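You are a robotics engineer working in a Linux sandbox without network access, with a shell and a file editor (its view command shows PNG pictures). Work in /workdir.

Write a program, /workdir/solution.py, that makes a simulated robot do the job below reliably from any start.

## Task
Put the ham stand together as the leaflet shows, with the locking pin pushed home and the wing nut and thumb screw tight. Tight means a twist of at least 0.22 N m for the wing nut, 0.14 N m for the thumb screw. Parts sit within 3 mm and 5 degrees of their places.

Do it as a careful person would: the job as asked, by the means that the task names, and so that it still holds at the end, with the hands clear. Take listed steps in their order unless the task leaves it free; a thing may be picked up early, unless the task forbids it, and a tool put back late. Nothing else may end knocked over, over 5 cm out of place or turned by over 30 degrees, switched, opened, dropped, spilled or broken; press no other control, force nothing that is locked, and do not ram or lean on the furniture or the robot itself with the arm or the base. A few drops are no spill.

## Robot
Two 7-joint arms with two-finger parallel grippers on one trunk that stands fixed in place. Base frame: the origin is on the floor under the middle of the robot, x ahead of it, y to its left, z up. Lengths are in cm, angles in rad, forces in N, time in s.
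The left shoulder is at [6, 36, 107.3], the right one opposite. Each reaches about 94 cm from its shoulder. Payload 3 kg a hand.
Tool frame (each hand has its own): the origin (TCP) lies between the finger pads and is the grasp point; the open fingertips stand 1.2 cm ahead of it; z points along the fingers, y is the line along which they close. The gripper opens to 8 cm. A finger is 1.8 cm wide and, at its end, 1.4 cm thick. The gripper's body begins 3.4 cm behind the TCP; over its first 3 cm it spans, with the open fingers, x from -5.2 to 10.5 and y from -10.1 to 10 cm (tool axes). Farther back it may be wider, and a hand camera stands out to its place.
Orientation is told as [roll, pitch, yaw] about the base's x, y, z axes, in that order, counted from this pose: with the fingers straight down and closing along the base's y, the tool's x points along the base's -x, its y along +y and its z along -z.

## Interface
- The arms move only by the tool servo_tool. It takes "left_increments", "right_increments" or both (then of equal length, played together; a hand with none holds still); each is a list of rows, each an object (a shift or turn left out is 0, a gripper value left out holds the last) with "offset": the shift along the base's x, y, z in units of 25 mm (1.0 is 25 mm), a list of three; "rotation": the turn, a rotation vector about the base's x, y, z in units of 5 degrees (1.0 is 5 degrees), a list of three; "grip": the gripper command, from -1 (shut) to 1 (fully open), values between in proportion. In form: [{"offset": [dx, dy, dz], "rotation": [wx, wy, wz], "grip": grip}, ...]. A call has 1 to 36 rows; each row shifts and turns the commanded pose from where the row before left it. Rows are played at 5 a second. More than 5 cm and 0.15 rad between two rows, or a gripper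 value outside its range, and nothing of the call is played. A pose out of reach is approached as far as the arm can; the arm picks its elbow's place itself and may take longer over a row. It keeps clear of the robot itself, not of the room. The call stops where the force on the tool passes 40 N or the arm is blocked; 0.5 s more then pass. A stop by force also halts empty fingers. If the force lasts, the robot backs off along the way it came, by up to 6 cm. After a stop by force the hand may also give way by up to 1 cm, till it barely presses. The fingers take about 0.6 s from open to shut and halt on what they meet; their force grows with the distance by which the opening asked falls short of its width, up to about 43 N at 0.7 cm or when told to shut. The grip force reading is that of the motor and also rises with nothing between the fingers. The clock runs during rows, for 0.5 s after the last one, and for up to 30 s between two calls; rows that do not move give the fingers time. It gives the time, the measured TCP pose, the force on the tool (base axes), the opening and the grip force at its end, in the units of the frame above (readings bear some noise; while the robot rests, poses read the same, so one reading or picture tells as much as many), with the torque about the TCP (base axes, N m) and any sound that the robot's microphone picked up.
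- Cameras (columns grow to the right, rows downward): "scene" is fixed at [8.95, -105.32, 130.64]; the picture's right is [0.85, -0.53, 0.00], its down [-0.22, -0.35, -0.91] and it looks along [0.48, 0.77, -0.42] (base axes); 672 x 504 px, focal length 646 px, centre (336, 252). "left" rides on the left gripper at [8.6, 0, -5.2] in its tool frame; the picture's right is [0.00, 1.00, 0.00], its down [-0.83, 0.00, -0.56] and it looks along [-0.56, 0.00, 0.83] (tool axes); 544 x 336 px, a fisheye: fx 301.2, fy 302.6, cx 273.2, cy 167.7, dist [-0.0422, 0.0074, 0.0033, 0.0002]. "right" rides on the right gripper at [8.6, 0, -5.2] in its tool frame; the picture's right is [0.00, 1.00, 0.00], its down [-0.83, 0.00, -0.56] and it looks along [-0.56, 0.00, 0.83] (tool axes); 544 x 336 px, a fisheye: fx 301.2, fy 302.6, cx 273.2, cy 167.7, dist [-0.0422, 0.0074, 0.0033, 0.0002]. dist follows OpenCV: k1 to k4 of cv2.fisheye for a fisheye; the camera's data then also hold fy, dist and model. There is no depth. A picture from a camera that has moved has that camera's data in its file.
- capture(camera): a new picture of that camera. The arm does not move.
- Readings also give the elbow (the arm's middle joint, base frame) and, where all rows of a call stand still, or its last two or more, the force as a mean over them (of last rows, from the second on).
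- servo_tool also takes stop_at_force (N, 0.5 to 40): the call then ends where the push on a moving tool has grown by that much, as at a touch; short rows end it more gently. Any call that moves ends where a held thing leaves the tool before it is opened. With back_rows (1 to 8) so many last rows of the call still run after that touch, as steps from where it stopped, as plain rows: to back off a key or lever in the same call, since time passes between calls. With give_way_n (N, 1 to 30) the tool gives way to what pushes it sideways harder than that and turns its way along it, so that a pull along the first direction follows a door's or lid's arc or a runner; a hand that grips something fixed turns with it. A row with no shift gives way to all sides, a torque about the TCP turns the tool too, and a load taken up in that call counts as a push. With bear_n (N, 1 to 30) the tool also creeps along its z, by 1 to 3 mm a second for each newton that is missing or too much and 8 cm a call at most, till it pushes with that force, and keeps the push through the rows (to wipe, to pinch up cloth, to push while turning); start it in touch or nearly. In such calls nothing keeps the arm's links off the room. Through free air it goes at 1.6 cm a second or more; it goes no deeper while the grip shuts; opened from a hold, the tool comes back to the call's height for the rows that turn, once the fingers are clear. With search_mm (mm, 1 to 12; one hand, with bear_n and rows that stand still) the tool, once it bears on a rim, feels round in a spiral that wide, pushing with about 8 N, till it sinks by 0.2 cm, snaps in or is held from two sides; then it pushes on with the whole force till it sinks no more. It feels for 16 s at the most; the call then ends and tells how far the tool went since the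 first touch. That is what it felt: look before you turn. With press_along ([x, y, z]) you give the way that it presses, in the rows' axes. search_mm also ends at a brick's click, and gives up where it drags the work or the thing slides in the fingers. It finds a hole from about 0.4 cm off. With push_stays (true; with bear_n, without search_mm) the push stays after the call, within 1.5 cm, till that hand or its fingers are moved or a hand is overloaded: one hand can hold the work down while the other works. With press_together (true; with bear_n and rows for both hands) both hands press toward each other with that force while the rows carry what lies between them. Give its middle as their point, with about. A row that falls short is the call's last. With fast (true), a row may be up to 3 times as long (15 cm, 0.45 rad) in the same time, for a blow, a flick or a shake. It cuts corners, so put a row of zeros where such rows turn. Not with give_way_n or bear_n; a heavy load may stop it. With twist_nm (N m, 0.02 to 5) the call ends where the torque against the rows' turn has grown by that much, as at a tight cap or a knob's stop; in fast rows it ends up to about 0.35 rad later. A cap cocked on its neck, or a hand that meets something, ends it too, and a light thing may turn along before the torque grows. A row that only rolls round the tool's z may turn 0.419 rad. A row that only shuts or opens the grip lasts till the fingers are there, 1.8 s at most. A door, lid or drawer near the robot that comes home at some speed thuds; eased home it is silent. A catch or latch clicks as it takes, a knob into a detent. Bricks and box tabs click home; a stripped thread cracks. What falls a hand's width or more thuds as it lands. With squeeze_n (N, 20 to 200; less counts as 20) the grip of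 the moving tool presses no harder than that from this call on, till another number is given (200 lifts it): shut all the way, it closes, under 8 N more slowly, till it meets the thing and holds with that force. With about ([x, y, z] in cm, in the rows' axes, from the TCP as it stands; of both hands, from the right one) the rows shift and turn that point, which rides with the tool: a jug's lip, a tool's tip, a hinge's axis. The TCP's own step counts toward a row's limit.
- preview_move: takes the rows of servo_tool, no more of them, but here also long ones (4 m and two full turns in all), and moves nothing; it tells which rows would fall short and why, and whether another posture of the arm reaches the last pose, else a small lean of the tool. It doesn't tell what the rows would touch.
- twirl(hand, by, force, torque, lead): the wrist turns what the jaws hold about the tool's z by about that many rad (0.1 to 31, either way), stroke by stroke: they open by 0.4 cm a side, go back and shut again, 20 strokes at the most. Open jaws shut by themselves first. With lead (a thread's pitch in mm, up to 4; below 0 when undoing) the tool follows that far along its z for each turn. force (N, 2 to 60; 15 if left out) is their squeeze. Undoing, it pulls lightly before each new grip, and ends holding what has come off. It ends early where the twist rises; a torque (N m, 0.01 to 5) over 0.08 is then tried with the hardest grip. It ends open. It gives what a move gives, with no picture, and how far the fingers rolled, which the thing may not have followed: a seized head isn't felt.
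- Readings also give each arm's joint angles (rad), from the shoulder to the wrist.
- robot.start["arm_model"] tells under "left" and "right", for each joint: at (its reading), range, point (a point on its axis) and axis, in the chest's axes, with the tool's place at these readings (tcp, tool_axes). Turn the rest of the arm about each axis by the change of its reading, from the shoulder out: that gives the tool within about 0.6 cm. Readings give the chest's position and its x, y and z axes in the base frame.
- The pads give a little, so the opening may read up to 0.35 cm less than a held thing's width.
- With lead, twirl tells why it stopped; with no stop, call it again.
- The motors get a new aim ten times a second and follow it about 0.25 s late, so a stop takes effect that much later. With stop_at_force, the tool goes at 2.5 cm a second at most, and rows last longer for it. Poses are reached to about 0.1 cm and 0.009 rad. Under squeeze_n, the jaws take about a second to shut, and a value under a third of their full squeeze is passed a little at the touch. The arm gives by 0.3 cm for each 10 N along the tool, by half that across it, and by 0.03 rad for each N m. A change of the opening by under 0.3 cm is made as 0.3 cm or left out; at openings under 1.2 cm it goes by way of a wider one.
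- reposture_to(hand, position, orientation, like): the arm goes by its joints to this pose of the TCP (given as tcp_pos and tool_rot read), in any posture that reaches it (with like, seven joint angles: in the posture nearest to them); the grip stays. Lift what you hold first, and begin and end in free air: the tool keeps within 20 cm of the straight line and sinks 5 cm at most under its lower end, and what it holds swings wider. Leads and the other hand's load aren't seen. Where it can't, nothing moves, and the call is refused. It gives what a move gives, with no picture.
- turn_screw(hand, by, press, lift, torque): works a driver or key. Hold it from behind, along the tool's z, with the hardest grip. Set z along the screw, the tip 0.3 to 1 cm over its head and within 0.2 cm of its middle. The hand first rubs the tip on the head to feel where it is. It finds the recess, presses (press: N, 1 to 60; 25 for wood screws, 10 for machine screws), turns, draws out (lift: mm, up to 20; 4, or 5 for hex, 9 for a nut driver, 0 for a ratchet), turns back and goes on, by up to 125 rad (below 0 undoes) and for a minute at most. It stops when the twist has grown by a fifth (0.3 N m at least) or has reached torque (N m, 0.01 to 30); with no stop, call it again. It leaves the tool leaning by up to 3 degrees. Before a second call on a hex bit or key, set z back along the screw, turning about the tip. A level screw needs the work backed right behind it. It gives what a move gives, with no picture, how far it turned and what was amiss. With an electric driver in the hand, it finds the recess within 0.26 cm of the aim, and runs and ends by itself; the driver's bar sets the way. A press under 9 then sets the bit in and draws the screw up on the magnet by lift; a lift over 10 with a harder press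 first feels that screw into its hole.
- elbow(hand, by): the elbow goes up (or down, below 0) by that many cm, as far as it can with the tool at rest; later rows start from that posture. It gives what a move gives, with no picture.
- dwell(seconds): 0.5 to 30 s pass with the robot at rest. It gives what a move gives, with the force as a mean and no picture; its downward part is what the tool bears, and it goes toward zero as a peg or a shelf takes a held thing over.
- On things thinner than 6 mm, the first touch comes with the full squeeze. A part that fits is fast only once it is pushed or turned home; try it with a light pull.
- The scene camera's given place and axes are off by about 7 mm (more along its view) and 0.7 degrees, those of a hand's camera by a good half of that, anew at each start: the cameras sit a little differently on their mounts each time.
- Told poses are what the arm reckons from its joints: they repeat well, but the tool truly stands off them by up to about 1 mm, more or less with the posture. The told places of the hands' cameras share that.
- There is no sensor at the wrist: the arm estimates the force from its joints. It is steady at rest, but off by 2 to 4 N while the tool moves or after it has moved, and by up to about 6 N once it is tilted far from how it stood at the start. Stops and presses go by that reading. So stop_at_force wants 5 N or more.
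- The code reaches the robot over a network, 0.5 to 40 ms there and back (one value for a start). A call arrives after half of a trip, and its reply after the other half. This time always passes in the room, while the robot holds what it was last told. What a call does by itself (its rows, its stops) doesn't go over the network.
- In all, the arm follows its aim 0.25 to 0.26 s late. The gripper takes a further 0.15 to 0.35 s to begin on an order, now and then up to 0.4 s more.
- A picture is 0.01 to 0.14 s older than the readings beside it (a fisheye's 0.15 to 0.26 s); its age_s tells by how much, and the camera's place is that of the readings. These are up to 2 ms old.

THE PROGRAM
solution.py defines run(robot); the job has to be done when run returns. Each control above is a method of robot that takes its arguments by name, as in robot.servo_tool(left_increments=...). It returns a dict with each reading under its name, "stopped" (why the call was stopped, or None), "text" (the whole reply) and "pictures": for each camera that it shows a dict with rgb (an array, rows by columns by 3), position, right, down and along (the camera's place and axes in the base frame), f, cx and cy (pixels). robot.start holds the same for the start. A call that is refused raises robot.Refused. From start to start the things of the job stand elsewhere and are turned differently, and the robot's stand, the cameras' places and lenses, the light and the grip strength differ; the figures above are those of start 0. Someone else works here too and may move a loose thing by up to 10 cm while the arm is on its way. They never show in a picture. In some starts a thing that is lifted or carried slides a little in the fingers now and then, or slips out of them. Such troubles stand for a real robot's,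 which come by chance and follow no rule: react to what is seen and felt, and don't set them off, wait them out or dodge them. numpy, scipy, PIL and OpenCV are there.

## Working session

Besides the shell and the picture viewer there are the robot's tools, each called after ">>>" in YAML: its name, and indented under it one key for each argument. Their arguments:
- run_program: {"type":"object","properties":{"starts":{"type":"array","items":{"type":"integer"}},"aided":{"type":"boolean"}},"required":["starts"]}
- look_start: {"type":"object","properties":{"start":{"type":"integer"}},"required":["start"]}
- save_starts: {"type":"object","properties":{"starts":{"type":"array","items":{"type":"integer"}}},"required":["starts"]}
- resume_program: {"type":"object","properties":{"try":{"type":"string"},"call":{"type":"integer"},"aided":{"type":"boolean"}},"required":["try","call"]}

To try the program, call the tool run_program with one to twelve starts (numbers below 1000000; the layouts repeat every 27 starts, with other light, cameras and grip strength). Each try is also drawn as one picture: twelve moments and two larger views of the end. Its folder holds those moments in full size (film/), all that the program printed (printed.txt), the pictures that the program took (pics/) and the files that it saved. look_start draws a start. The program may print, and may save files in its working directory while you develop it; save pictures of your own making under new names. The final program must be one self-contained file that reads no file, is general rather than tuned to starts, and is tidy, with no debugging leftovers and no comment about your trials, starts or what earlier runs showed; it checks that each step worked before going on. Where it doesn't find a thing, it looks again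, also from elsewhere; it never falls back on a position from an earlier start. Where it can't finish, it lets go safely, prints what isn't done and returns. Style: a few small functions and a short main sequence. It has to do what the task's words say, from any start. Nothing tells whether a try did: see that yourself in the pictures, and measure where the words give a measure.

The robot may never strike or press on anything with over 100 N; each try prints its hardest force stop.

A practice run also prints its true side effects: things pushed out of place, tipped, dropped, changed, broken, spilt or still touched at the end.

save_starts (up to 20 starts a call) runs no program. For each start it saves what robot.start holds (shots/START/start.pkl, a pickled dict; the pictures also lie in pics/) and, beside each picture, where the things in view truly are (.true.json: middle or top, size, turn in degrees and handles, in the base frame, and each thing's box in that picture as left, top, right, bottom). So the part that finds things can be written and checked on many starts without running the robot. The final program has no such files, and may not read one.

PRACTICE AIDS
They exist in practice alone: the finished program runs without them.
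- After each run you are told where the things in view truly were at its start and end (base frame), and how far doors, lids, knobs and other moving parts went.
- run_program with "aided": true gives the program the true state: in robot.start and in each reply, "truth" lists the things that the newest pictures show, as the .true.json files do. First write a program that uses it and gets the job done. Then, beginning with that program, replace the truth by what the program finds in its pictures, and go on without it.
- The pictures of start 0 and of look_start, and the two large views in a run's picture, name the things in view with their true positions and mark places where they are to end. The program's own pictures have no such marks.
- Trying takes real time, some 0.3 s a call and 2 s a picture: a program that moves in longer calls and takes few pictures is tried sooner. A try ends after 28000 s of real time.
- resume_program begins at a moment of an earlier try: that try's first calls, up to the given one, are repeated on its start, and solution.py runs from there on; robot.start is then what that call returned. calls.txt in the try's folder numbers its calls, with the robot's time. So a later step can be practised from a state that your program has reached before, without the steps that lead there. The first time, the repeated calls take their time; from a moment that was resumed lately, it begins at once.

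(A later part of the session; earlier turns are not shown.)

```bash
cd /workdir && sed -n 112,130p src/b_parts.py; cat src/d_see.py src/e_plan.py
```

```text
             fold=ROUND, stroke=2.4, pinches=[((0, 0, 3.55), Y, 2.9, 0), ((0, 0, 1.3), Y, .72, 5)], rests=[(X, 68.6), (X, 180), (X, 96)], steady=2, step=.15, plain=True)

BASE = Shape([box(-20, 20, -7.49, 7.49, 0, 2.8), box(-17.2, -9.8, -3.125, 3.125, 2.8, 7)],
             [box(-16.17, -10.83, -1.56, 1.56, 1, 7), box(-5.63, 5.63, -3.64, 3.64, 2.32, 2.8),
              lathe((.54, -3.125), (.54, 3.125), at=shift(-13.5, 0, 5.2) @ turn(X, 90)), lathe((.65, .8), (.65, 2.8), at=shift(12.5))]
             + [box(9.94, 15.06, y - .76, y + .76, 1.1, 2.8) for y in (-4.7, 4.7)], step=.5)
BOARD = Shape([box(-17.5, 17.5, -12.5, 12.5, 0, 1.4), box(-16.1, -8.7, 5.85, 11.15, 1.4, 3.4),
               box(13.35, 15.65, 1.85, 4.15, 1.4, 2.2), box(13.35, 15.65, -4.65, -2.35, 1.4, 2.6),
               box(9.7, 10.45, -9.85, -6.15, 1.4, 2.2), box(11.15, 11.9, -9.85, -6.15, 1.4, 2.2),
               box(3.55, 6.45, -9.95, -9.15, 1.4, 3.2), box(4.35, 5.65, -3.25, -2.35, 1.4, 3.2)],
              [box(-14.98, -9.82, 6.92, 10.08, 1.4, 3.4)]
              + [box(x - 2.53, x + 2.53, 9.15, 10.65, .5, 1.4) for x in (4.5, 12.5)], step=.5)

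# Where the board's holders keep their parts.
HOLDERS = {
    'first block': shift(12.5, 9.8, 2.1), 'second block': shift(4.5, 9.8, 2.1), 'spike': shift(14.5, 3, .6),
    'upright': shift(-12.4, 8.5, 1.35), 'pin': shift(5, -1.05, 3.2) @ turn(X, 90), 'washer': shift(10.8, -8, 2.2),
    'thumb screw': shift(14.5, -3.5, .4),
}


# ---------------------------------------------------------------- seeing

FINGER_SOLID = Solid(FINGER)
FAINT, UNSEEN, SEEN, SURE = .22, .26, .32, .42
DICE = np.random.default_rng(0).normal(size=(1500, 6)) * np.linspace(0, 1, 1500)[:, None] ** .15


class View:
    """A picture from a hand's camera, taken at rest."""

    def __init__(self, arm):
        arm.note(arm.robot.dwell(seconds=.5))
        self.lens = arm.robot.capture(camera=arm.side)['pictures'][arm.side]
        self.arm, self.tool, self.error = arm, arm.tool, np.zeros(6)
        self.blinds = [Thing('finger', FINGER_SOLID, arm.tool @ finger) for finger in fingers(arm.width)]
        self.image = cv2.GaussianBlur(255 * (self.lens['rgb'].astype(np.float32) / 255) ** 1.5, (0, 0), .7)
        self.size = np.array(self.image.shape[1::-1])
        self.discount([])

    @property
    def camera(self):
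        return nudge(self.tool @ self.arm.mount, self.error) if self.error.any() else self.tool @ self.arm.mount

    def project(self, x, y, z):
        """The columns and rows of points that are given in the camera's frame."""
        lens, r = self.lens, np.sqrt(x * x + y * y) + 1e-6
        angle = np.arctan2(r, z)
        square, bent = np.minimum(angle, 1.3) ** 2, 0
        for k in lens['dist'][::-1]:
            bent = (bent + float(k)) * square
        bent = (bent + 1) * angle / r
        return x * bent * float(lens['f']) + float(lens['cx']), y * bent * float(lens['fy']) + float(lens['cy'])

    def pixels(self, points):
        return np.stack(self.project(*carry(inv(self.camera), points).T), -1)

    def covers(self, points, margin):
        pixels = self.pixels(points)
        return ((pixels > -margin) & (pixels < self.size - 1 + margin)).all(-1)

    def sees(self, points, others):
        """Which of the points are in the picture and not hidden."""
        eye, seen = self.camera[:3, 3], self.covers(points, -4)
        rays = unit(points - eye)
        for other in list(others) + self.blinds:
            to = other.middle - eye
            near = np.flatnonzero(seen & (to @ to - (rays @ to) ** 2 < other.shape.radius ** 2))
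            if len(near):
                back = inv(other.pose)
                seen[near] = ~other.shape.hides(carry(back, points[near]), carry(back, eye))
        return seen

    def outline(self, thing, others=None):
        """The points of a thing's edges that it and the others don't hide, their pixels, the edges' normals and lengths."""
        rows = thing.shape.outline(carry(inv(thing.pose), self.camera[:3, 3]))
        if others is not None:
            rows = rows[self.sees(carry(thing.pose, rows[:, :3]), [other for other in others if other is not thing])]
        points = carry(thing.pose, rows[:, :3])
        pixels = self.pixels(points)
        along = (self.pixels(points + .01 * rows[:, 3:6] @ thing.pose[:3, :3].T) - pixels) * 100
        return points, pixels, unit(along)[:, ::-1] * (1, -1), np.linalg.norm(along, axis=1) * rows[:, 12]

    def offsets(self, pixels, normals, reach):
        """How far along each normal the picture has its edge, and how clear that is, from 0 to 1."""
        steps = np.arange(-reach - 1, reach + 1.01, .5)
        lines = pixels[:, None] + steps[:, None] * normals[:, None]
        lines = [(lines + k * normals[:, None, ::-1] * (1, -1)).astype(np.float32) for k in (-1, 0, 1)]
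        profile = np.mean([cv2.remap(self.image, line, None, cv2.INTER_LINEAR, borderMode=cv2.BORDER_REPLICATE) for line in lines], 0)
        slope = np.linalg.norm(profile[:, 2:] - profile[:, :-2], axis=2) / (2 * np.sqrt(profile.mean((1, 2)) + 8))[:, None]
        peak = (slope[:, 1:-1] >= slope[:, :-2]) & (slope[:, 1:-1] > slope[:, 2:])
        merit = peak * np.sqrt(slope[:, 1:-1]) * np.exp(-(steps[2:-2] / reach) ** 2)
        row, best = np.arange(len(pixels)), merit.argmax(1)
        a, b, c = (slope[row, best + k] for k in range(3))
        offset = steps[best + 2] + (.25 * (a - c) / np.minimum(a - 2 * b + c, -1e-6)).clip(-.5, .5)
        return offset, (merit[row, best] > 0) * (b > .12) * b / (b + .4)

    def discount(self, things):
        """Leaves what these things cover out of the edge maps; of a wide slab, only its rim."""
        self.maps, self.covered = {}, np.zeros(self.size[::-1], np.uint8)
        for thing in things + self.blinds:
            for body in thing.shape.bodies:
                corners = carry(thing.pose, body.hull.points)
                if body.hull.area > 1000:
                    _, pixels, normals, lengths = self.outline(thing, [])
                    ends = pixels[:, None] + (lengths[:, None] * normals[:, ::-1] * (1, -1))[:, None] * [[-.5], [.5]]
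                    cv2.polylines(self.covered, ends.round().astype(np.int32), False, 1, 2)
                elif self.covers(corners, 20).any():
                    rim = cv2.convexHull(self.pixels(corners).round().astype(np.int32))
                    cv2.polylines(cv2.fillConvexPoly(self.covered, rim, 1), [rim], True, 1, 2)

    def edge_maps(self, reach):
        """For eight directions: how much more of such an edge lies within reach of a pixel than is usual there."""
        if reach not in self.maps:
            rows, columns = np.gradient(self.image, axis=(0, 1))
            square = ((columns + 1j * rows) ** 2).sum(2) / (cv2.blur(self.image.mean(2), (9, 9)) + 8)
            slope, angle = np.sqrt(abs(square)).astype(np.float32), np.angle(square) / 2
            grid, across = np.mgrid[:self.size[1], :self.size[0]][::-1], np.array([np.cos(angle), np.sin(angle)])
            crest = np.all([slope >= cv2.remap(slope, *(grid + k * across).astype(np.float32), cv2.INTER_LINEAR) for k in (1, -1)], 0)
            maps, crest = [], crest & (self.covered == 0)
            for way in np.arange(8) * np.pi / 8:
                edges = crest * (slope > .12) * slope / (slope + .4) * np.exp(-6 * np.sin(angle - way) ** 2)
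                near = cv2.dilate(edges.astype(np.float32), cv2.getStructuringElement(cv2.MORPH_ELLIPSE, (2 * reach - 1,) * 2))
                maps.append(cv2.GaussianBlur(near, (0, 0), .3 + reach / 3) - .7 * cv2.GaussianBlur(near, (0, 0), 4 * reach) - .03)
            self.maps[reach] = np.pad((np.array(maps) * (self.covered == 0))[:, 2:-2, 2:-2], ((0, 0), (2, 2), (2, 2)))
        return self.maps[reach]

    def matches(self, thing, steps, blur, count, others=None):
        """The edge maps' values at so many points of a thing's outline, after each of many small steps of it."""
        points, _, normals, lengths = self.outline(thing, others)
        if lengths.sum() < 20:
            return np.zeros((len(steps), 0), np.float32)
        picks = np.searchsorted(np.cumsum(lengths), np.arange(.5, count) / count * lengths.sum())
        points, ways = points[picks], np.round(np.arctan2(*normals[picks].T[::-1]) * 8 / np.pi).astype(np.int32) % 8
        back, (width, height) = inv(self.camera), map(int, self.size)
        maps = self.edge_maps(int(np.clip(blur * self.lens['f'] / np.linalg.norm(carry(back, thing.middle)) + 1, 2, 5)))
        rates = np.concatenate([np.tile(np.eye(3)[:, None], (1, count, 1)), np.cross(np.eye(3)[:, None], points - thing.middle)])
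        rates = np.concatenate([rates @ back[:3, :3].T, carry(back, points)[None]]).transpose(2, 0, 1)
        columns, rows = self.project(*np.c_[steps, np.ones(len(steps))].astype(np.float32) @ rates.astype(np.float32))
        columns, rows = ((at + .5).clip(0, most - 1).astype(np.int32) for at, most in ((columns, width), (rows, height)))
        return maps.take((ways * height + rows) * width + columns)


def merits(thing, steps, views, *options):
    """How strongly the pictures speak for a thing after each of many steps."""
    values = np.hstack([np.zeros((len(steps), 0), np.float32)] + [view.matches(thing, steps, *options) for view in views])
    return values.sum(1) / np.sqrt((values != 0).sum(1) + 40)


def search(shape, poses, spots, step, views, count):
    """So many different poses, out of all poses at all spots, in which a shape matches the pictures best."""
    found, best = [], []
    cells = np.unique(np.floor((spots - spots.min(0, initial=1e3)) / max(13, 1.2 * shape.radius)), axis=0, return_inverse=True)[1]
    for near in (spots[cells == cell] for cell in set(cells)):
        seeing = [view for view in views if view.covers(near, 0).any()]
        for at in poses:
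            scores = merits(Thing('', shape, shift(*near.mean(0)) @ at), np.c_[near - near.mean(0), 0 * near], seeing, .6 * step, 40)
            found += [(scores[k], near[k], at) for k in np.argsort(-scores)[:3]]
    for _, spot, at in sorted(found, key=lambda entry: -entry[0]):
        if all(mismatch(shape, shift(*spot) @ at, other) > 2.5 * step for other in best):
            best.append(shift(*spot) @ at)
            if len(best) == count:
                break
    return best


def mismatch(shape, a, b):
    """How far at most the corners of a shape in one pose are from any in another."""
    corners = shape.corners[::1 + len(shape.corners) // 24]
    return np.linalg.norm(carry(a, corners)[:, None] - carry(b, shape.corners), axis=2).min(1).max()


def spread(shifts, turns, frame=np.eye(4)):
    """How far a pose may be off: cm along the axes of a frame and degrees about them."""
    return np.kron(np.eye(2), frame[:3, :3]) * np.r_[np.broadcast_to(shifts, 3), np.radians(np.broadcast_to(turns, 3))]


def rough_fit(thing, loose, views, others):
    """Moves a thing, within its spread, to about where its edges match the pictures best."""
    x = np.zeros(6)
    for scale in (1.3, .6, .3):
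        steps = scale * DICE
        scores = merits(thing, steps @ loose.T, views, .3 * scale * abs(loose[:3]).max(), 100, others) - .03 * ((x + steps) ** 2).sum(1)
        x += steps[scores.argmax()]
        thing.nudge(loose @ steps[scores.argmax()])


def fit(loose, views, others, reaches=(4, 3, 2, 1.5), calibrate=False):
    """Moves things, given with their spreads, until their edges lie on those in the pictures.

    Each outline may look a little swollen, and the cameras' mounts are fitted too if asked.
    Tells for each thing how well it agrees, from 0 to 1; one that is out of sight gets a middling score.
    """
    arms = list(dict.fromkeys(view.arm for view in views)) if calibrate else []
    spreads = dict(loose) | {view: spread(.04, .05) for view in views[len(views) == 1:]} | {arm: spread(.5, .6) for arm in arms}
    columns = {key: slice(6 * k, 6 * k + 6) for k, key in enumerate(spreads)}
    x, scores = np.zeros(6 * len(spreads) + len(loose)), np.full(len(loose), UNSEEN)
    for reach in reaches:
        parts = []
        for view, (k, thing) in itertools.product(views, enumerate(loose)):
            points, pixels, normals, lengths = view.outline(thing, others)
            if len(points):
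                pull = np.stack([((view.pixels(points + .01 * e) - pixels) * normals).sum(1) * 100 for e in np.eye(3)], 1)
                rates = np.zeros((len(points), len(x)))
                rates[:, -1 - k] = .6 * np.tanh(((pixels - pixels.mean(0)) * normals).sum(1) / 3)
                about_eye = -np.c_[pull, np.cross(points - view.camera[:3, 3], pull)]
                for key, rate in ((thing, np.c_[pull, np.cross(points - thing.middle, pull)]), (view, about_eye),
                                  (view.arm, about_eye @ np.kron(np.eye(2), view.tool[:3, :3]))):
                    if key in spreads:
                        rates[:, columns[key]] = rate @ spreads[key]
                parts.append((rates, *view.offsets(pixels, normals, reach), np.minimum(lengths / 4, 1), np.full(len(points), k)))
        if not parts:
            break
        rates, offsets, clear, lengths, owners = map(np.concatenate, zip(*parts))
        step = np.zeros(len(x))
        for _ in range(6):
            weights = clear * lengths / (1 + ((offsets - rates @ step) / (reach / 3)) ** 2) ** 2
            step = np.linalg.solve(rates.T @ (rates * weights[:, None]) + np.eye(len(x)), rates.T @ (weights * offsets) - x)
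        x[:-len(loose)] += step[:-len(loose)]
        for key in spreads:
            change = spreads[key] @ step[columns[key]]
            if key in loose:
                key.nudge(change)
            elif key in arms:
                key.mount = nudge(key.mount, change)
            else:
                key.error = key.error + change
        hits = clear * lengths * np.exp(-(offsets - rates @ step) ** 2)
        scores = (np.bincount(owners, hits, len(loose)) + 8 * UNSEEN) / (np.bincount(owners, lengths, len(loose)) + 8)
    for view in views:
        view.error = np.zeros(6)
    return scores


# ---------------------------------------------------------------- planning

Stop = collections.namedtuple('Stop', 'pose way cost fold', defaults=(0, None))
Leg = collections.namedtuple('Leg', 'cost arm grasp source target')
NO_LEG = Leg(np.inf, None, None, None, None)
LIFT = 3.5 * Z


def tool_costs(arm, tools, widths, way, things, backs=BACK):
    """The cost of bringing the open hand to each pose from so far behind, and of drawing it away along the way."""
    widths, behind = np.broadcast_to(widths, len(tools)), tools.copy()
    behind[:, :3, 3] -= np.reshape(backs, (-1, 1)) * tools[:, :3, 2]
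    costs, least, tight = np.full(len(tools), np.inf), np.ones(len(tools)), np.zeros(len(tools))
    good = np.flatnonzero(tools[:, 2, 2] < .1)
    if len(good):
        good = good[clearance(carry(tools[good], np.vstack(HAND)), things, far=.5) > .08]
    q = np.zeros((len(tools), 7))
    if len(good):
        q[good], costs[good] = arm.chain.solve(tools[good])
    for moved in (tools, behind, shift(*way) @ tools, tools @ shift(z=-BACK / 3), shift(*.4 * unit(way)) @ tools):
        for width in set(widths[np.isfinite(costs)]):
            good = np.flatnonzero(np.isfinite(costs) & (widths == width))
            there, strain = arm.chain.solve(moved[good], q[good], pull=0, rounds=4)
            room = np.minimum(clearance(carry(moved[good], hand_points(width + SLACK)), things, far=.6),
                              clearance(arm.chain.balls(there), things, arm.chain.RADII, far=.6))
            least[good] = np.minimum(least[good], room + .4 * (moved is tools))
            tight[good] = np.maximum(tight[good], .1 - room)
            costs[good] = np.where(room > -.08, np.maximum(costs[good], strain), np.inf)
    good = np.flatnonzero(np.isfinite(costs))
    if len(good):
        costs[good] += 3 * (clearance(carry(shift(z=5) @ behind[good], HAND_SKIN), things, far=1.) < 1)
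    for tool in arm.shunned:
        costs += 5 * np.exp(-((tools - tool) ** 2 * (4, 4, 4, .05)).sum((1, 2)))
    return costs + 1.5 * (1 + tools[:, 2, 2]) + 8 * (1 - least / .6).clip(0) ** 2 + 100 * tight


def visit(arm, kind, stop, grasps, things):
    """What it costs an arm to hold a part at a stop by each grasp, and the best of the like poses of the part."""
    likes = stop.pose @ turns(stop.fold or kind.fold)
    tools = (likes @ np.array([grasp.tool for grasp in grasps])[:, None]).reshape(-1, 4, 4)
    widths, backs = np.repeat([(grasp.width, grasp.back + .5) for grasp in grasps], len(likes), axis=0).T
    costs = tool_costs(arm, tools, widths, stop.way, things, backs).reshape(-1, len(likes))
    return costs.min(1) + [grasp.cost for grasp in grasps], likes[costs.argmin(1)]


def righted(grasp):
    """A skew grasp as it is once the jaws have squared the part up."""
    return grasp._replace(tool=grasp.tool @ turn(X, -grasp.skew), skew=0) if grasp.skew else grasp


def plan(arms, kind, source, target, waysides, things, hands):
    """The first carry of the cheapest chain found that takes a part by wayside stops to a target, where one of the hands holds it."""
    tables = collections.defaultdict(lambda: np.full(len(kind.grasps), np.nan))

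    def costs(arm, stop, which):
        table = tables[arm, id(stop)]
        new = which[np.isnan(table[which])]
        if len(new):
            table[new] = visit(arm, kind, stop, [kind.grasps[k] if stop is source else righted(kind.grasps[k]) for k in new], things)[0]
        return table[which]

    def carry_by(arm, a, b):
        which = np.arange(len(kind.grasps))
        which = which[np.isfinite(costs(arm, b if b is target else a, which))]
        if not len(which):
            return NO_LEG
        total = costs(arm, a, which) + costs(arm, b, which) + b.cost
        return Leg(total.min(), arm, kind.grasps[which[total.argmin()]], a, b)

    def leg(a, b):
        return min((carry_by(arm, a, b) for arm in (hands if b is target else arms)), key=lambda option: option.cost)

    first = leg(source, target)
    best, ahead, behind = first.cost, [], []
    for count, stop in enumerate(waysides):
        if best < 6 + count / 6:
            break
        ahead.append(leg(source, stop))
        behind.append(leg(stop, target))
        if ahead[-1].cost + behind[-1].cost < best:
            best, first = ahead[-1].cost + behind[-1].cost, ahead[-1]
    if best < np.inf:
        return first
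    ahead, behind = (sorted((a for a in legs if a.cost < np.inf), key=lambda a: a.cost) for legs in (ahead, behind))
    for a, b in sorted(itertools.product(ahead, behind), key=lambda pair: pair[0].cost + pair[1].cost):
        if leg(a.target, b.source).cost < np.inf:
            return a
    return NO_LEG


def waysides(kind, tops, things):
    """Free places on level tops where a part can be put down for a new grasp; the handiest first."""
    stops = []
    for top, spots in tops:
        for spot, rest in itertools.product(spots, kind.headings(kind.rests[:kind.steady], 30)):
            at = top.pose @ shift(*spot) @ rest
            points = carry(at, kind.skin)
            feet = carry(inv(top.pose), points[points[:, 2] < points[:, 2].min() + .1]) - spot
            borne = feet[top.shape.depth(feet + spot - .2 * Z) < 0]
            steady = len(borne) == len(feet) or len(borne) > 2 and (borne.min(0)[:2] < -1.2).all() and (borne.max(0)[:2] > 1.2).all()
            if steady and clearance(points[None] + .7 * Z, things)[0] > .6:
                stops.append(Stop(at, LIFT, 2 + np.hypot(at[0, 3] - 55, at[1, 3]) / 20))
    return sorted(stops, key=lambda stop: stop.cost)
```

```bash
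cd /workdir && cat src/f_bench.py
```

```text
# ---------------------------------------------------------------- the bench

TABLE = 80.
DOWN = turn(Y, 180)


def on_top(cm=.3, degrees=3.):
    return spread((cm, cm, .03), (.1, .1, degrees))


def in_place(thing):
    """The spread of something that should have stayed where it was seen."""
    return spread((.1, .1, .04), .4) if thing.name in LEAFLET else on_top(.1, .4)


def in_hand(arm, loose=1.):
    small = loose * (arm.held.shape.radius < 3)
    return spread((.15 * loose, .03, .1 * loose), (.5 + 3 * small, 3 * (loose + small), 1 + small), arm.tool)


class Bench:
    """The two arms and all that is known to stand before them."""

    def __init__(self, robot):
        self.arms = [Arm(robot, side) for side in ('left', 'right')]
        self.things, self.known, self.done, self.missing = {}, {}, [], []
        self.rounds, self.first, self.slides = itertools.count(), None, 0

    def to_do(self):
        return [name for name in LEAFLET if name not in self.done]

    def other(self, arm):
        return self.arms[arm is self.arms[0]]

    def fences(self, part=None):
        """The table, and the room to keep out of: behind and beside the work, and where a missing part may be."""
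        board, base = self.first = self.first or (self.things['board'].pose, self.things['base'].pose)
        back, end = 14.7, carry(inv(board), base[:3, 3])[0] + 23.4 + 8 * abs(board[:3, 1] @ base[:3, 0])
        if part:
            back = max(back, carry(inv(board) @ part.pose, part.shape.corners)[:, 1].max() + 1.5)
        bodies = [box(-80, 120, -45, 80, -30, 0), box(-60, 100, 40, 80, 0, 50), box(-60, -25, -12, 80, 0, 21),
                  prism(0, -60, 100, (back, 0), (back, 3.8), (back + 1.7, 5.4), (80, 5.4), (80, 0)),
                  prism(0, end, 120, (-14, 0), (0, 26.7), (80, 26.7), (80, 0))]
        if self.missing:
            bodies.append(box(-24, 22, -16, 20, 0, 1.4 + max(LEAFLET[name][0].high[2] for name in self.missing)))
        return [Thing('fence', Solid([body]), board) for body in bodies]

    def obstacles(self, arm=None, part=None):
        """All that is in an arm's way, but for the part it works on."""
        things = [thing for thing in self.things.values() if thing is not part and not (arm and thing is arm.held)]
        return things + self.fences(part or arm and arm.aim) + ([self.other(arm).body()] if arm else [])

    def travel(self, arm, to):
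        arm.travel(to, self.obstacles(arm))

    def approach(self, arm, to, **options):
        """A straight move to a pose near by, if the arm has room there."""
        if arm.room(arm.chain.solve(to[None], arm.joints, pull=0)[0], self.obstacles(arm), to[None])[0] < -.4:
            raise Trouble('the %s arm has no room' % arm.side)
        arm.move(to, **options)

    def park(self, arm):
        rest = shift(36, -52 * arm.chain.mirror, 116) @ DOWN
        if apart(arm.tool, rest)[0] > 2:
            self.travel(arm, rest)

    def measure(self, loose, views, least=UNSEEN + .02):
        """Fits things to pictures and tells how well each agrees; one that scores too little keeps its pose."""
        others, poses = list(self.things.values()), [thing.pose for thing in loose]
        for thing in loose:
            rough_fit(thing, loose[thing], views, others)
        scores = fit(loose, views, others)
        for thing, score, before in zip(loose, scores, poses):
            thing.pose = thing.pose if score >= least else before
            for part in [self.things[name] for name in self.done if thing is self.things.get('base')]:
                part.pose = thing.pose @ inv(before) @ part.pose
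        for arm in self.arms:
            if arm.held in loose:
                arm.hold = inv(arm.tool) @ arm.held.pose
        return scores

    def look(self, arm, point, distance, unlike=(), side=Z):
        """Takes a picture of a point from a free place on one side of it, unlike the places of some earlier pictures."""
        if not self.other(arm).held:
            self.park(self.other(arm))
        turns = [turn(Z, yaw) @ turn(Y, -pitch) @ DOWN for yaw in range(0, 360, 20) for pitch in (-30, -15, 0, 15, 30)]
        aims = [np.array((0, -.1, 1)) * distance * k for k in (1, 1.2, 1.4)]
        tools = np.array([shift(*point - carry(at @ arm.mount, aim)) @ at for at in turns for aim in aims])
        eyes, things = (tools @ arm.mount)[:, :3, 3], self.obstacles(arm)
        q, costs = arm.chain.solve(tools)
        costs += .3 * abs(q - arm.joints).sum(1) + 3 * (1 - unit(eyes - point) @ unit(side)) * np.linalg.norm(side) + 4 * np.linalg.norm(eyes - point, axis=1) / distance
        for view in unlike:
            costs += 2 * np.exp(-(np.array([apart(view.tool, at)[1] for at in tools]) / 50) ** 2)
            costs += 2 * np.exp(-(np.linalg.norm(eyes - view.camera[:3, 3], axis=1) / (.4 * distance)) ** 2)
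        costs[arm.room(q, things, tools) < 2.5] = np.inf
        costs[clearance(np.linspace(point + 4 * unit(eyes - point), eyes, 30, axis=1), [*self.things.values(), things[-1]]) < .5] = np.inf
        for k in np.argsort(costs)[:np.isfinite(costs).sum()][:20:5]:
            with contextlib.suppress(NoWay):
                arm.travel(tools[k], things)
                return View(arm)
        raise Trouble('the %s arm finds no place to look from' % arm.side)

    def check(self, arm, thing, loose):
        """Refits a thing from where an arm stands; if it is too faint from there, from farther off.  The dark screw may stay faint."""
        here, least = arm.tool, UNSEEN - .1 * (thing.shape is SCREW)
        if self.measure({thing: loose}, [View(arm)])[0] < least:
            if self.measure({thing: loose}, self.looks(thing.middle, (16 + thing.shape.radius,) * 2, arm))[0] < least + .02:
                raise Trouble('the %s is not where it was' % thing.name)
            self.travel(arm, here)

    def looks(self, point, distances, arm=None):
        """Pictures of a point from different sides."""
        views = []
        for distance in distances:
            views.append(self.look(arm or self.arms[int(point[1] < 0)], point, distance, views))
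        return views


def place_of(bench, part):
    _, receiver, place = LEAFLET[part.name]
    return bench.things[receiver].pose @ place


def like_place(bench, part):
    """The place of a round part on its receiver, turned as the part is."""
    return LEAFLET[part.name][2] @ turn(Z, heading(inv(place_of(bench, part)) @ part.pose))


def offset(bench, part):
    """How far a part is out of its place along its way in and across it, and by how many degrees it is turned."""
    off, kind = inv(place_of(bench, part)) @ part.pose, part.shape
    if kind.fold == ROUND or kind is NUT:
        off = off @ turn(Z, -heading(off))
    return off[2, 3], np.hypot(*off[:2, 3]), min(apart(off, like)[1] for like in turns(kind.fold))


def seated(bench, part, out=0.):
    """Whether a part is in its place, or no farther than so much from it on its way in."""
    height, aside, angle = offset(bench, part)
    return -.45 < height < .25 + out and aside < .25 + out / 10 and angle < 4 + np.degrees(.1 / part.shape.radius) + 4 * out


# ---------------------------------------------------------------- finding things

def grid(centre, reach, step):
    """Spots on the table round a point."""
    spots = np.mgrid[-reach:reach:step, -reach:reach:step, :1].reshape(3, -1).T + (step / 2, step / 2, 0)
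    return spots[np.linalg.norm(spots, axis=1) < reach] + (*centre[:2], TABLE)


def resting_spots(bench, centre, reach, step):
    """Where a part may rest near a point: on the table, on the board or the base, or on the crockery behind them."""
    spots, tops = grid(centre, reach, step), [bench.things['board'], bench.things['base']]
    bodies = [(top.pose, body.hull) for top in tops for body in top.shape.bodies]
    outside = np.array([np.maximum(local - hull.max_bound, hull.min_bound - local)[:, :2].max(1)
                        for at, hull in bodies for local in [carry(inv(at), spots)]])
    back = carry(inv(tops[0].pose), spots)[:, 1]
    levels = [(0, (outside.min(0) > -1.5) & (back > -16.5)), (3.7, back > 18)]
    levels += [(hull.max_bound[2], out < (1.5 if hull.min_bound[2] == 0 else .5)) for (_, hull), out in zip(bodies, outside)]
    return np.vstack([spots[where] + height * Z for height, where in levels])


def guesses(bench, thing, poses, spots, step, views):
    """Poses of a thing that the pictures speak for, each after its score; the best comes first."""
    others, found = [other for other in bench.things.values() if other is not thing], []
    for view in views:
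        view.discount(others)
    for thing.pose in search(thing.shape, poses, spots, step, views, 6):
        score, = bench.measure({thing: spread(.7 * step, np.degrees(step / thing.shape.radius))}, views, 0)
        if clearance(carry(thing.pose, thing.shape.corners)[None], others)[0] > -.5:
            found.append((score, thing.pose))
    for view in views:
        view.discount([])
    return sorted(found, key=lambda guess: -guess[0])


def calibrate(bench, views):
    """Fits the cameras' mounts along with all that has been found."""
    loose = {thing: spread(.1, 1) if thing.name in LEAFLET else on_top(.5, 2) for thing in bench.things.values()}
    return fit(loose, views, list(loose), (14, 10, 7, 5, 3, 2, 1.5, 1.5)[4 * (len(loose) > 2):], calibrate=True)


def find_tops(bench, old):
    """Finds the board and the base, first from afar, and tells the pictures that it took."""
    table = Thing('table', Solid([box(48, 150, -100, 100, 0, TABLE + 24)]), np.eye(4))
    aside = 3 * np.sin(2 * next(bench.rounds))
    for arm in bench.arms:
        arm.travel(shift(44, aside - 24 * arm.chain.mirror, TABLE + 40) @ DOWN, [table, bench.other(arm).body(), *old.values()])
    views, found = [View(arm) for arm in bench.arms], {}
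    for name, shape, yaws in (('board', BOARD, range(-135, -44, 3)), ('base', BASE, range(0, 360, 3))):
        top = Thing(name, shape, None)
        best = guesses(bench, top, [turn(Z, yaw) for yaw in yaws], grid((70, 0), 42, 1.2), 1.2, views)
        if not best or best[0][0] < FAINT:
            raise Trouble('the %s is not in sight' % name)
        top.pose = flat(best[0][1], TABLE)
        found[name] = top
    bench.things.update(found)
    for name, (kind, receiver, place) in LEAFLET.items():
        if name in bench.done:
            spin = heading(inv(old[receiver].pose) @ old[name].pose) * (kind is NUT)
            bench.things[name] = Thing(name, kind, bench.things[receiver].pose @ place @ turn(Z, spin))
    for arm, top in zip(bench.arms, found.values()):
        views += bench.looks(top.middle, (27,) * 4, arm)
    if calibrate(bench, views)[:2].min() < SEEN:
        raise Trouble('the board and the base are not clear in the pictures')
    return views


def confirm(bench, part, poses, views):
    """Whether the pictures show a part in one of some likely poses."""
    for part.pose in poses:
        if bench.measure({part: spread((.15, .15, .05), 1.5)}, views)[0] > SEEN + .04:
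            return True
    return False


def scrutinize(bench, part, at, step):
    """Looks closely where a part may be: the best score, its pose and the pictures."""
    kind, part.pose = part.shape, at
    try:
        views = bench.looks(part.middle, (12 + 1.5 * kind.radius,) * 3)
    except Trouble:
        return 0, at, []
    spots = resting_spots(bench, part.middle, 1.6 + kind.radius / 3, step)
    found = [(bench.measure({part: spread(step, np.degrees(step / kind.radius))}, views, 0)[0], part.pose)]
    found += guesses(bench, part, kind.headings(kind.leans, min(20, np.degrees(step / kind.radius))), spots, step, views)
    return *max(found, key=lambda guess: guess[0]), views


def locate(bench, part, views, last):
    """Finds a part where it was last, or else anywhere; tells the pictures that it took of it."""
    kind, found = part.shape, []
    step = min(1.2, kind.radius / 4.5)
    tried = [scrutinize(bench, part, at, .8 * step) for at in last]
    spots = resting_spots(bench, carry(bench.things['board'].pose, (10, 4, 0)), 38 + 20 * len(last), step)
    for rest in kind.rests:
        if all(guess[0] < SURE for guess in tried + found):
            found += guesses(bench, part, kind.headings([rest], np.degrees(step / kind.radius)), spots, step, views)
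    for _, at in sorted(found, key=lambda guess: -guess[0]):
        if len(tried) < 6 and all(score < SURE and np.linalg.norm(carry(at - other, kind.middle)) > 2 for score, other, _ in tried):
            tried.append(scrutinize(bench, part, at, .8 * step))
    score, part.pose, close = max(tried, key=lambda guess: guess[0], default=(0, None, None))
    if score < (SEEN if kind.radius < 3 else SURE - .02):
        raise Trouble('the %s is not in sight' % part.name)
    return close


def review(bench, views):
    """Looks closely at the newest part of the stand, and strikes off one that is no longer in its place, unless a later one locks it there."""
    newest = bench.things[bench.done[-1] if bench.done else 'base']
    views = views + bench.looks(newest.middle, (17, 17), bench.arms[1])
    scores = dict(zip(bench.things, calibrate(bench, views)))
    for name in list(bench.done):
        locked = name in ('upright', 'collar', 'washer') and max(bench.done, key=list(LEAFLET).index) != name
        if not locked and (scores[name] < FAINT or not seated(bench, bench.things[name])):
            bench.done.remove(name)
            raise Trouble('the %s is out of its place' % name)


def take_stock(bench, doubted):
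    """Finds everything anew; a doubted part is not expected where it was."""
    old, bench.things = bench.known | bench.things, {}
    bench.known, bench.missing = old, sorted(bench.to_do(), key=lambda name: -LEAFLET[name][0].high[2])
    views = find_tops(bench, old)
    board = bench.things['board'].pose
    for name in list(bench.missing):
        part, likely = Thing(name, LEAFLET[name][0], None), [board @ HOLDERS[name]] if name in HOLDERS else []
        if name in old and name != doubted:
            likely += [old[name].pose, board @ inv(old['board'].pose) @ old[name].pose]
        if confirm(bench, part, likely, views[2:]):
            bench.things[name] = part
            bench.missing.remove(name)
    while bench.missing:
        part = Thing(bench.missing[0], LEAFLET[bench.missing[0]][0], None)
        views += locate(bench, part, views[:10], [old[part.name].pose] if part.name in old else [])
        bench.things[bench.missing.pop(0)] = part
    review(bench, views)
```

```bash
cd /workdir && cat src/g_steps.py
```

```text
# ---------------------------------------------------------------- carrying

def opening(tool, width, things):
    """The opening of the jaws round a width that leaves most room on both sides of the fingers."""
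    def tightness(wide):
        rooms = [clearance(carry(tool, hand_points(wide))[None], [thing], far=1.)[0] for thing in things] + [(wide - width) / 2 - .1]
        return np.exp(-np.array(rooms) / .15).sum() - wide / 100

    return min(np.minimum(8, width + np.array([.6, .8, 1.1, 1.5, 2])), key=tightness)


def level(part):
    """Of the like poses of a lying round part, takes the one whose line of closing is level."""
    axis = part.pose[:3, 2]
    if part.shape.fold == ROUND and abs(axis[2]) < .95:
        across = unit(np.cross(Z, axis))
        part.pose = pose(part.pose[:3, 3], np.c_[np.cross(across, axis), across, axis])


def seize(bench, arm, part, grasp):
    """Shuts the jaws on a part, after a look at it from close by."""
    arm.aim = part
    arm.shunned.append(part.pose @ grasp.tool)
    things = bench.obstacles(arm)
    arm.grip(opening(part.pose @ grasp.tool, grasp.width, things))
    arm.travel(part.pose @ grasp.tool @ shift(z=-grasp.back), things)
    bench.check(arm, part, on_top(.25, np.degrees(.25 / part.shape.radius)))
    tool = part.pose @ grasp.tool
    bench.approach(arm, tool @ shift(z=-grasp.back))
    arm.move(tool @ shift(z=-2), step=.7)
    arm.move(tool, step=.5, stop_at_force=10)
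    if apart(arm.tool, tool)[0] > .5:
        raise Trouble('the hand met something on its way to the ' + part.name)
    arm.settle(tool)
    arm.move(tool @ shift(z=grasp.sink))
    arm.grip(0, squeeze_n=200)
    if abs(arm.width + .08 - grasp.width) > .4:
        raise Trouble('the jaws missed the ' + part.name)


def take(bench, leg, part):
    """Takes hold of a part by the grasp of a leg."""
    arm, grasp = leg.arm, leg.grasp
    bench.park(bench.other(arm))
    part.pose = visit(arm, part.shape, leg.source, [grasp], bench.obstacles(arm, part))[1][0]
    seize(bench, arm, part, grasp)
    arm.held, arm.hold, arm.leg = part, inv(arm.tool) @ part.pose, leg._replace(source=Stop(part.pose, LIFT), grasp=righted(grasp))
    arm.hold[1, 3] -= (arm.hold @ grasp.tool)[1, 3]
    arm.hold = turn(X, grasp.skew) @ arm.hold


def pick(bench, leg, part):
    take(bench, leg, part)
    leg.arm.move(shift(*leg.source.way) @ leg.arm.tool, step=.7)
    bench.measure({part: in_hand(leg.arm)}, [View(leg.arm)])


def withdraw(bench, arm, part):
    """Opens the jaws and draws the hand back from a part."""
    arm.held = None
    arm.grip(opening(arm.tool, arm.width + .1, bench.obstacles(arm)))
    points = carry(inv(arm.tool) @ part.pose, part.shape.skin)
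    arm.move(arm.tool @ shift(z=min(-3.5, points[abs(points[:, 0]) < 2.2, 2].min(initial=0) - 2.5)), step=1)


def align(bench, arm, receiver, place, way):
    """Moves the held part to a way before a place on a receiver, by the look of both; tells that place.

    If the way is level, the other hand's camera looks on from the side.
    """
    part, watchers = arm.held, [arm]
    if abs(unit(way)[2]) < .5:
        watchers.append(bench.other(arm))
        bench.look(watchers[1], part.pose[:3, 3], 18, side=8 * receiver.pose[:3, 0] + 4 * unit(way))
    for loose in (1.2, .5):
        views = [View(watcher) for watcher in watchers]
        steep = max(.1, -views[0].camera[2, 2])
        held, taker = bench.measure({part: in_hand(arm, loose), receiver: steep * in_place(receiver)}, views)
        if held < SEEN:
            bench.measure({part: in_hand(arm, 4)}, views, SURE - .04)
        if taker < FAINT:
            raise Trouble('the %s is not where it was' % receiver.name)
        bench.approach(arm, shift(*way) @ receiver.pose @ place @ inv(arm.hold), step=.5)
    return receiver.pose @ place


def hover(bench, arm, stop, receiver, over):
    """Brings the held part so far over a stop and tells where it is to go."""
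    place = inv(receiver.pose) @ visit(arm, arm.held.shape, stop, [arm.leg.grasp], bench.obstacles(arm))[1][0]
    bench.travel(arm, shift(*stop.way) @ receiver.pose @ place @ inv(arm.hold))
    return align(bench, arm, receiver, place, unit(stop.way) * (over + .3))


def lower(arm, goal, over):
    """Lowers the held part to a pose, feeling round if it lands on a rim."""
    def height():
        return (arm.held.pose - goal)[2, 3]

    arm.settle(shift(z=over + .2) @ goal @ inv(arm.hold))
    if arm.move(shift(z=-.1) @ goal @ inv(arm.hold), step=.2, stop_at_force=6):
        arm.bear(-Z, 5)
        if height() > max(.4, over - .5):
            arm.bear(-Z, 6, rows=2, search_mm=3)
        if height() > .3:
            arm.move(shift(z=-.1 - height()) @ arm.tool, step=.2, stop_at_force=8)
    if height() > .45:
        arm.move(shift(z=over + 1 - height()) @ arm.tool, step=.4)
        raise Trouble('the %s does not go down' % arm.held.name)
    arm.held.pose = goal


def put_down(bench, arm, stop):
    """Leaves the held part at a stop on the board, the base or the table, and sees how it has come to rest."""
    part = arm.held
    top = min((bench.things[name] for name in ('board', 'base')), key=lambda top: clearance(stop.pose[None, None, :3, 3], [top], far=50.))
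    if part.name in HOLDERS and apart(stop.pose, top.pose @ HOLDERS[part.name])[0] < .5:
        lower(arm, hover(bench, arm, stop, top, part.shape.stroke), part.shape.stroke)
    else:
        goal = hover(bench, arm, stop, top, .6)
        arm.move(shift(z=-.1) @ goal @ inv(arm.hold), step=.2, stop_at_force=6)
        part.pose = goal
    withdraw(bench, arm, part)
    if bench.measure({part: spread((.2, .2, .1), np.degrees(.2 / part.shape.radius))}, [View(arm)])[0] < SEEN + .04:
        locate(bench, part, [], [part.pose])


def stops_for(bench, part):
    """Where a part can wait."""
    board, base = bench.things['board'], bench.things['base']
    tops = [(board, [(x, y, 1.4) for x in (-14, -7, 0, 7, 14) for y in (-11, -4, 3)]),
            (base, [(x, y, 2.8) for x in (-18, -8, 0, 8) for y in (-5.6, 5.6)] + [(0, 0, 2.32), (8, 0, 2.8)])]
    return waysides(part.shape, tops, bench.obstacles(None, part))


def move_aside(bench, part, suits):
    """Takes a loose part to a stop far from the base where it suits; tells whether there is one."""
    level(part)
    for stop in sorted(stops_for(bench, part), key=lambda stop: -apart(stop.pose, bench.things['base'].pose)[0]):
        leg = plan(bench.arms, part.shape, Stop(part.pose, LIFT), stop, [], bench.obstacles(None, part), bench.arms)
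        if leg.cost < 15 and suits(Thing(part.name, part.shape, stop.pose)):
            pick(bench, leg, part)
            put_down(bench, leg.arm, stop)
            return True
    return False


def make_room(bench, part, target, leg_for):
    """Moves a loose part away that keeps the hands from a part or from its target."""
    points = np.vstack([carry(at, part.shape.skin) for at in (part.pose, target.pose)])[None]
    loose = [bench.things[name] for name in bench.to_do() if name != part.name]
    for other in sorted(loose, key=lambda other: clearance(points, [other], far=30.))[:3]:
        rest = [thing for thing in bench.obstacles(None, part) if thing is not other]
        if leg_for(rest).arm and move_aside(bench, other, lambda ghost: clearance(points, [ghost], far=9.)[0] > 8 and leg_for(rest + [ghost]).arm):
            return
    raise Trouble('there is no way to grasp the %s and carry it to its place' % part.name)


def fetch(bench, part, target, hands):
    """Gets a part into one of the hands by a grasp that suits its target, with stops on the way if need be; tells the arm."""
    def leg_for(things):
        return plan(bench.arms, part.shape, Stop(part.pose, LIFT), target, stops_for(bench, part), things, hands)

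    for _ in range(5):
        level(part)
        leg = leg_for(bench.obstacles(None, part))
        if not leg.arm:
            make_room(bench, part, target, leg_for)
            continue
        pick(bench, leg, part)
        if leg.target is target:
            return leg.arm
        put_down(bench, leg.arm, leg.target)
    raise Trouble('the %s gets no nearer to its place' % part.name)
```

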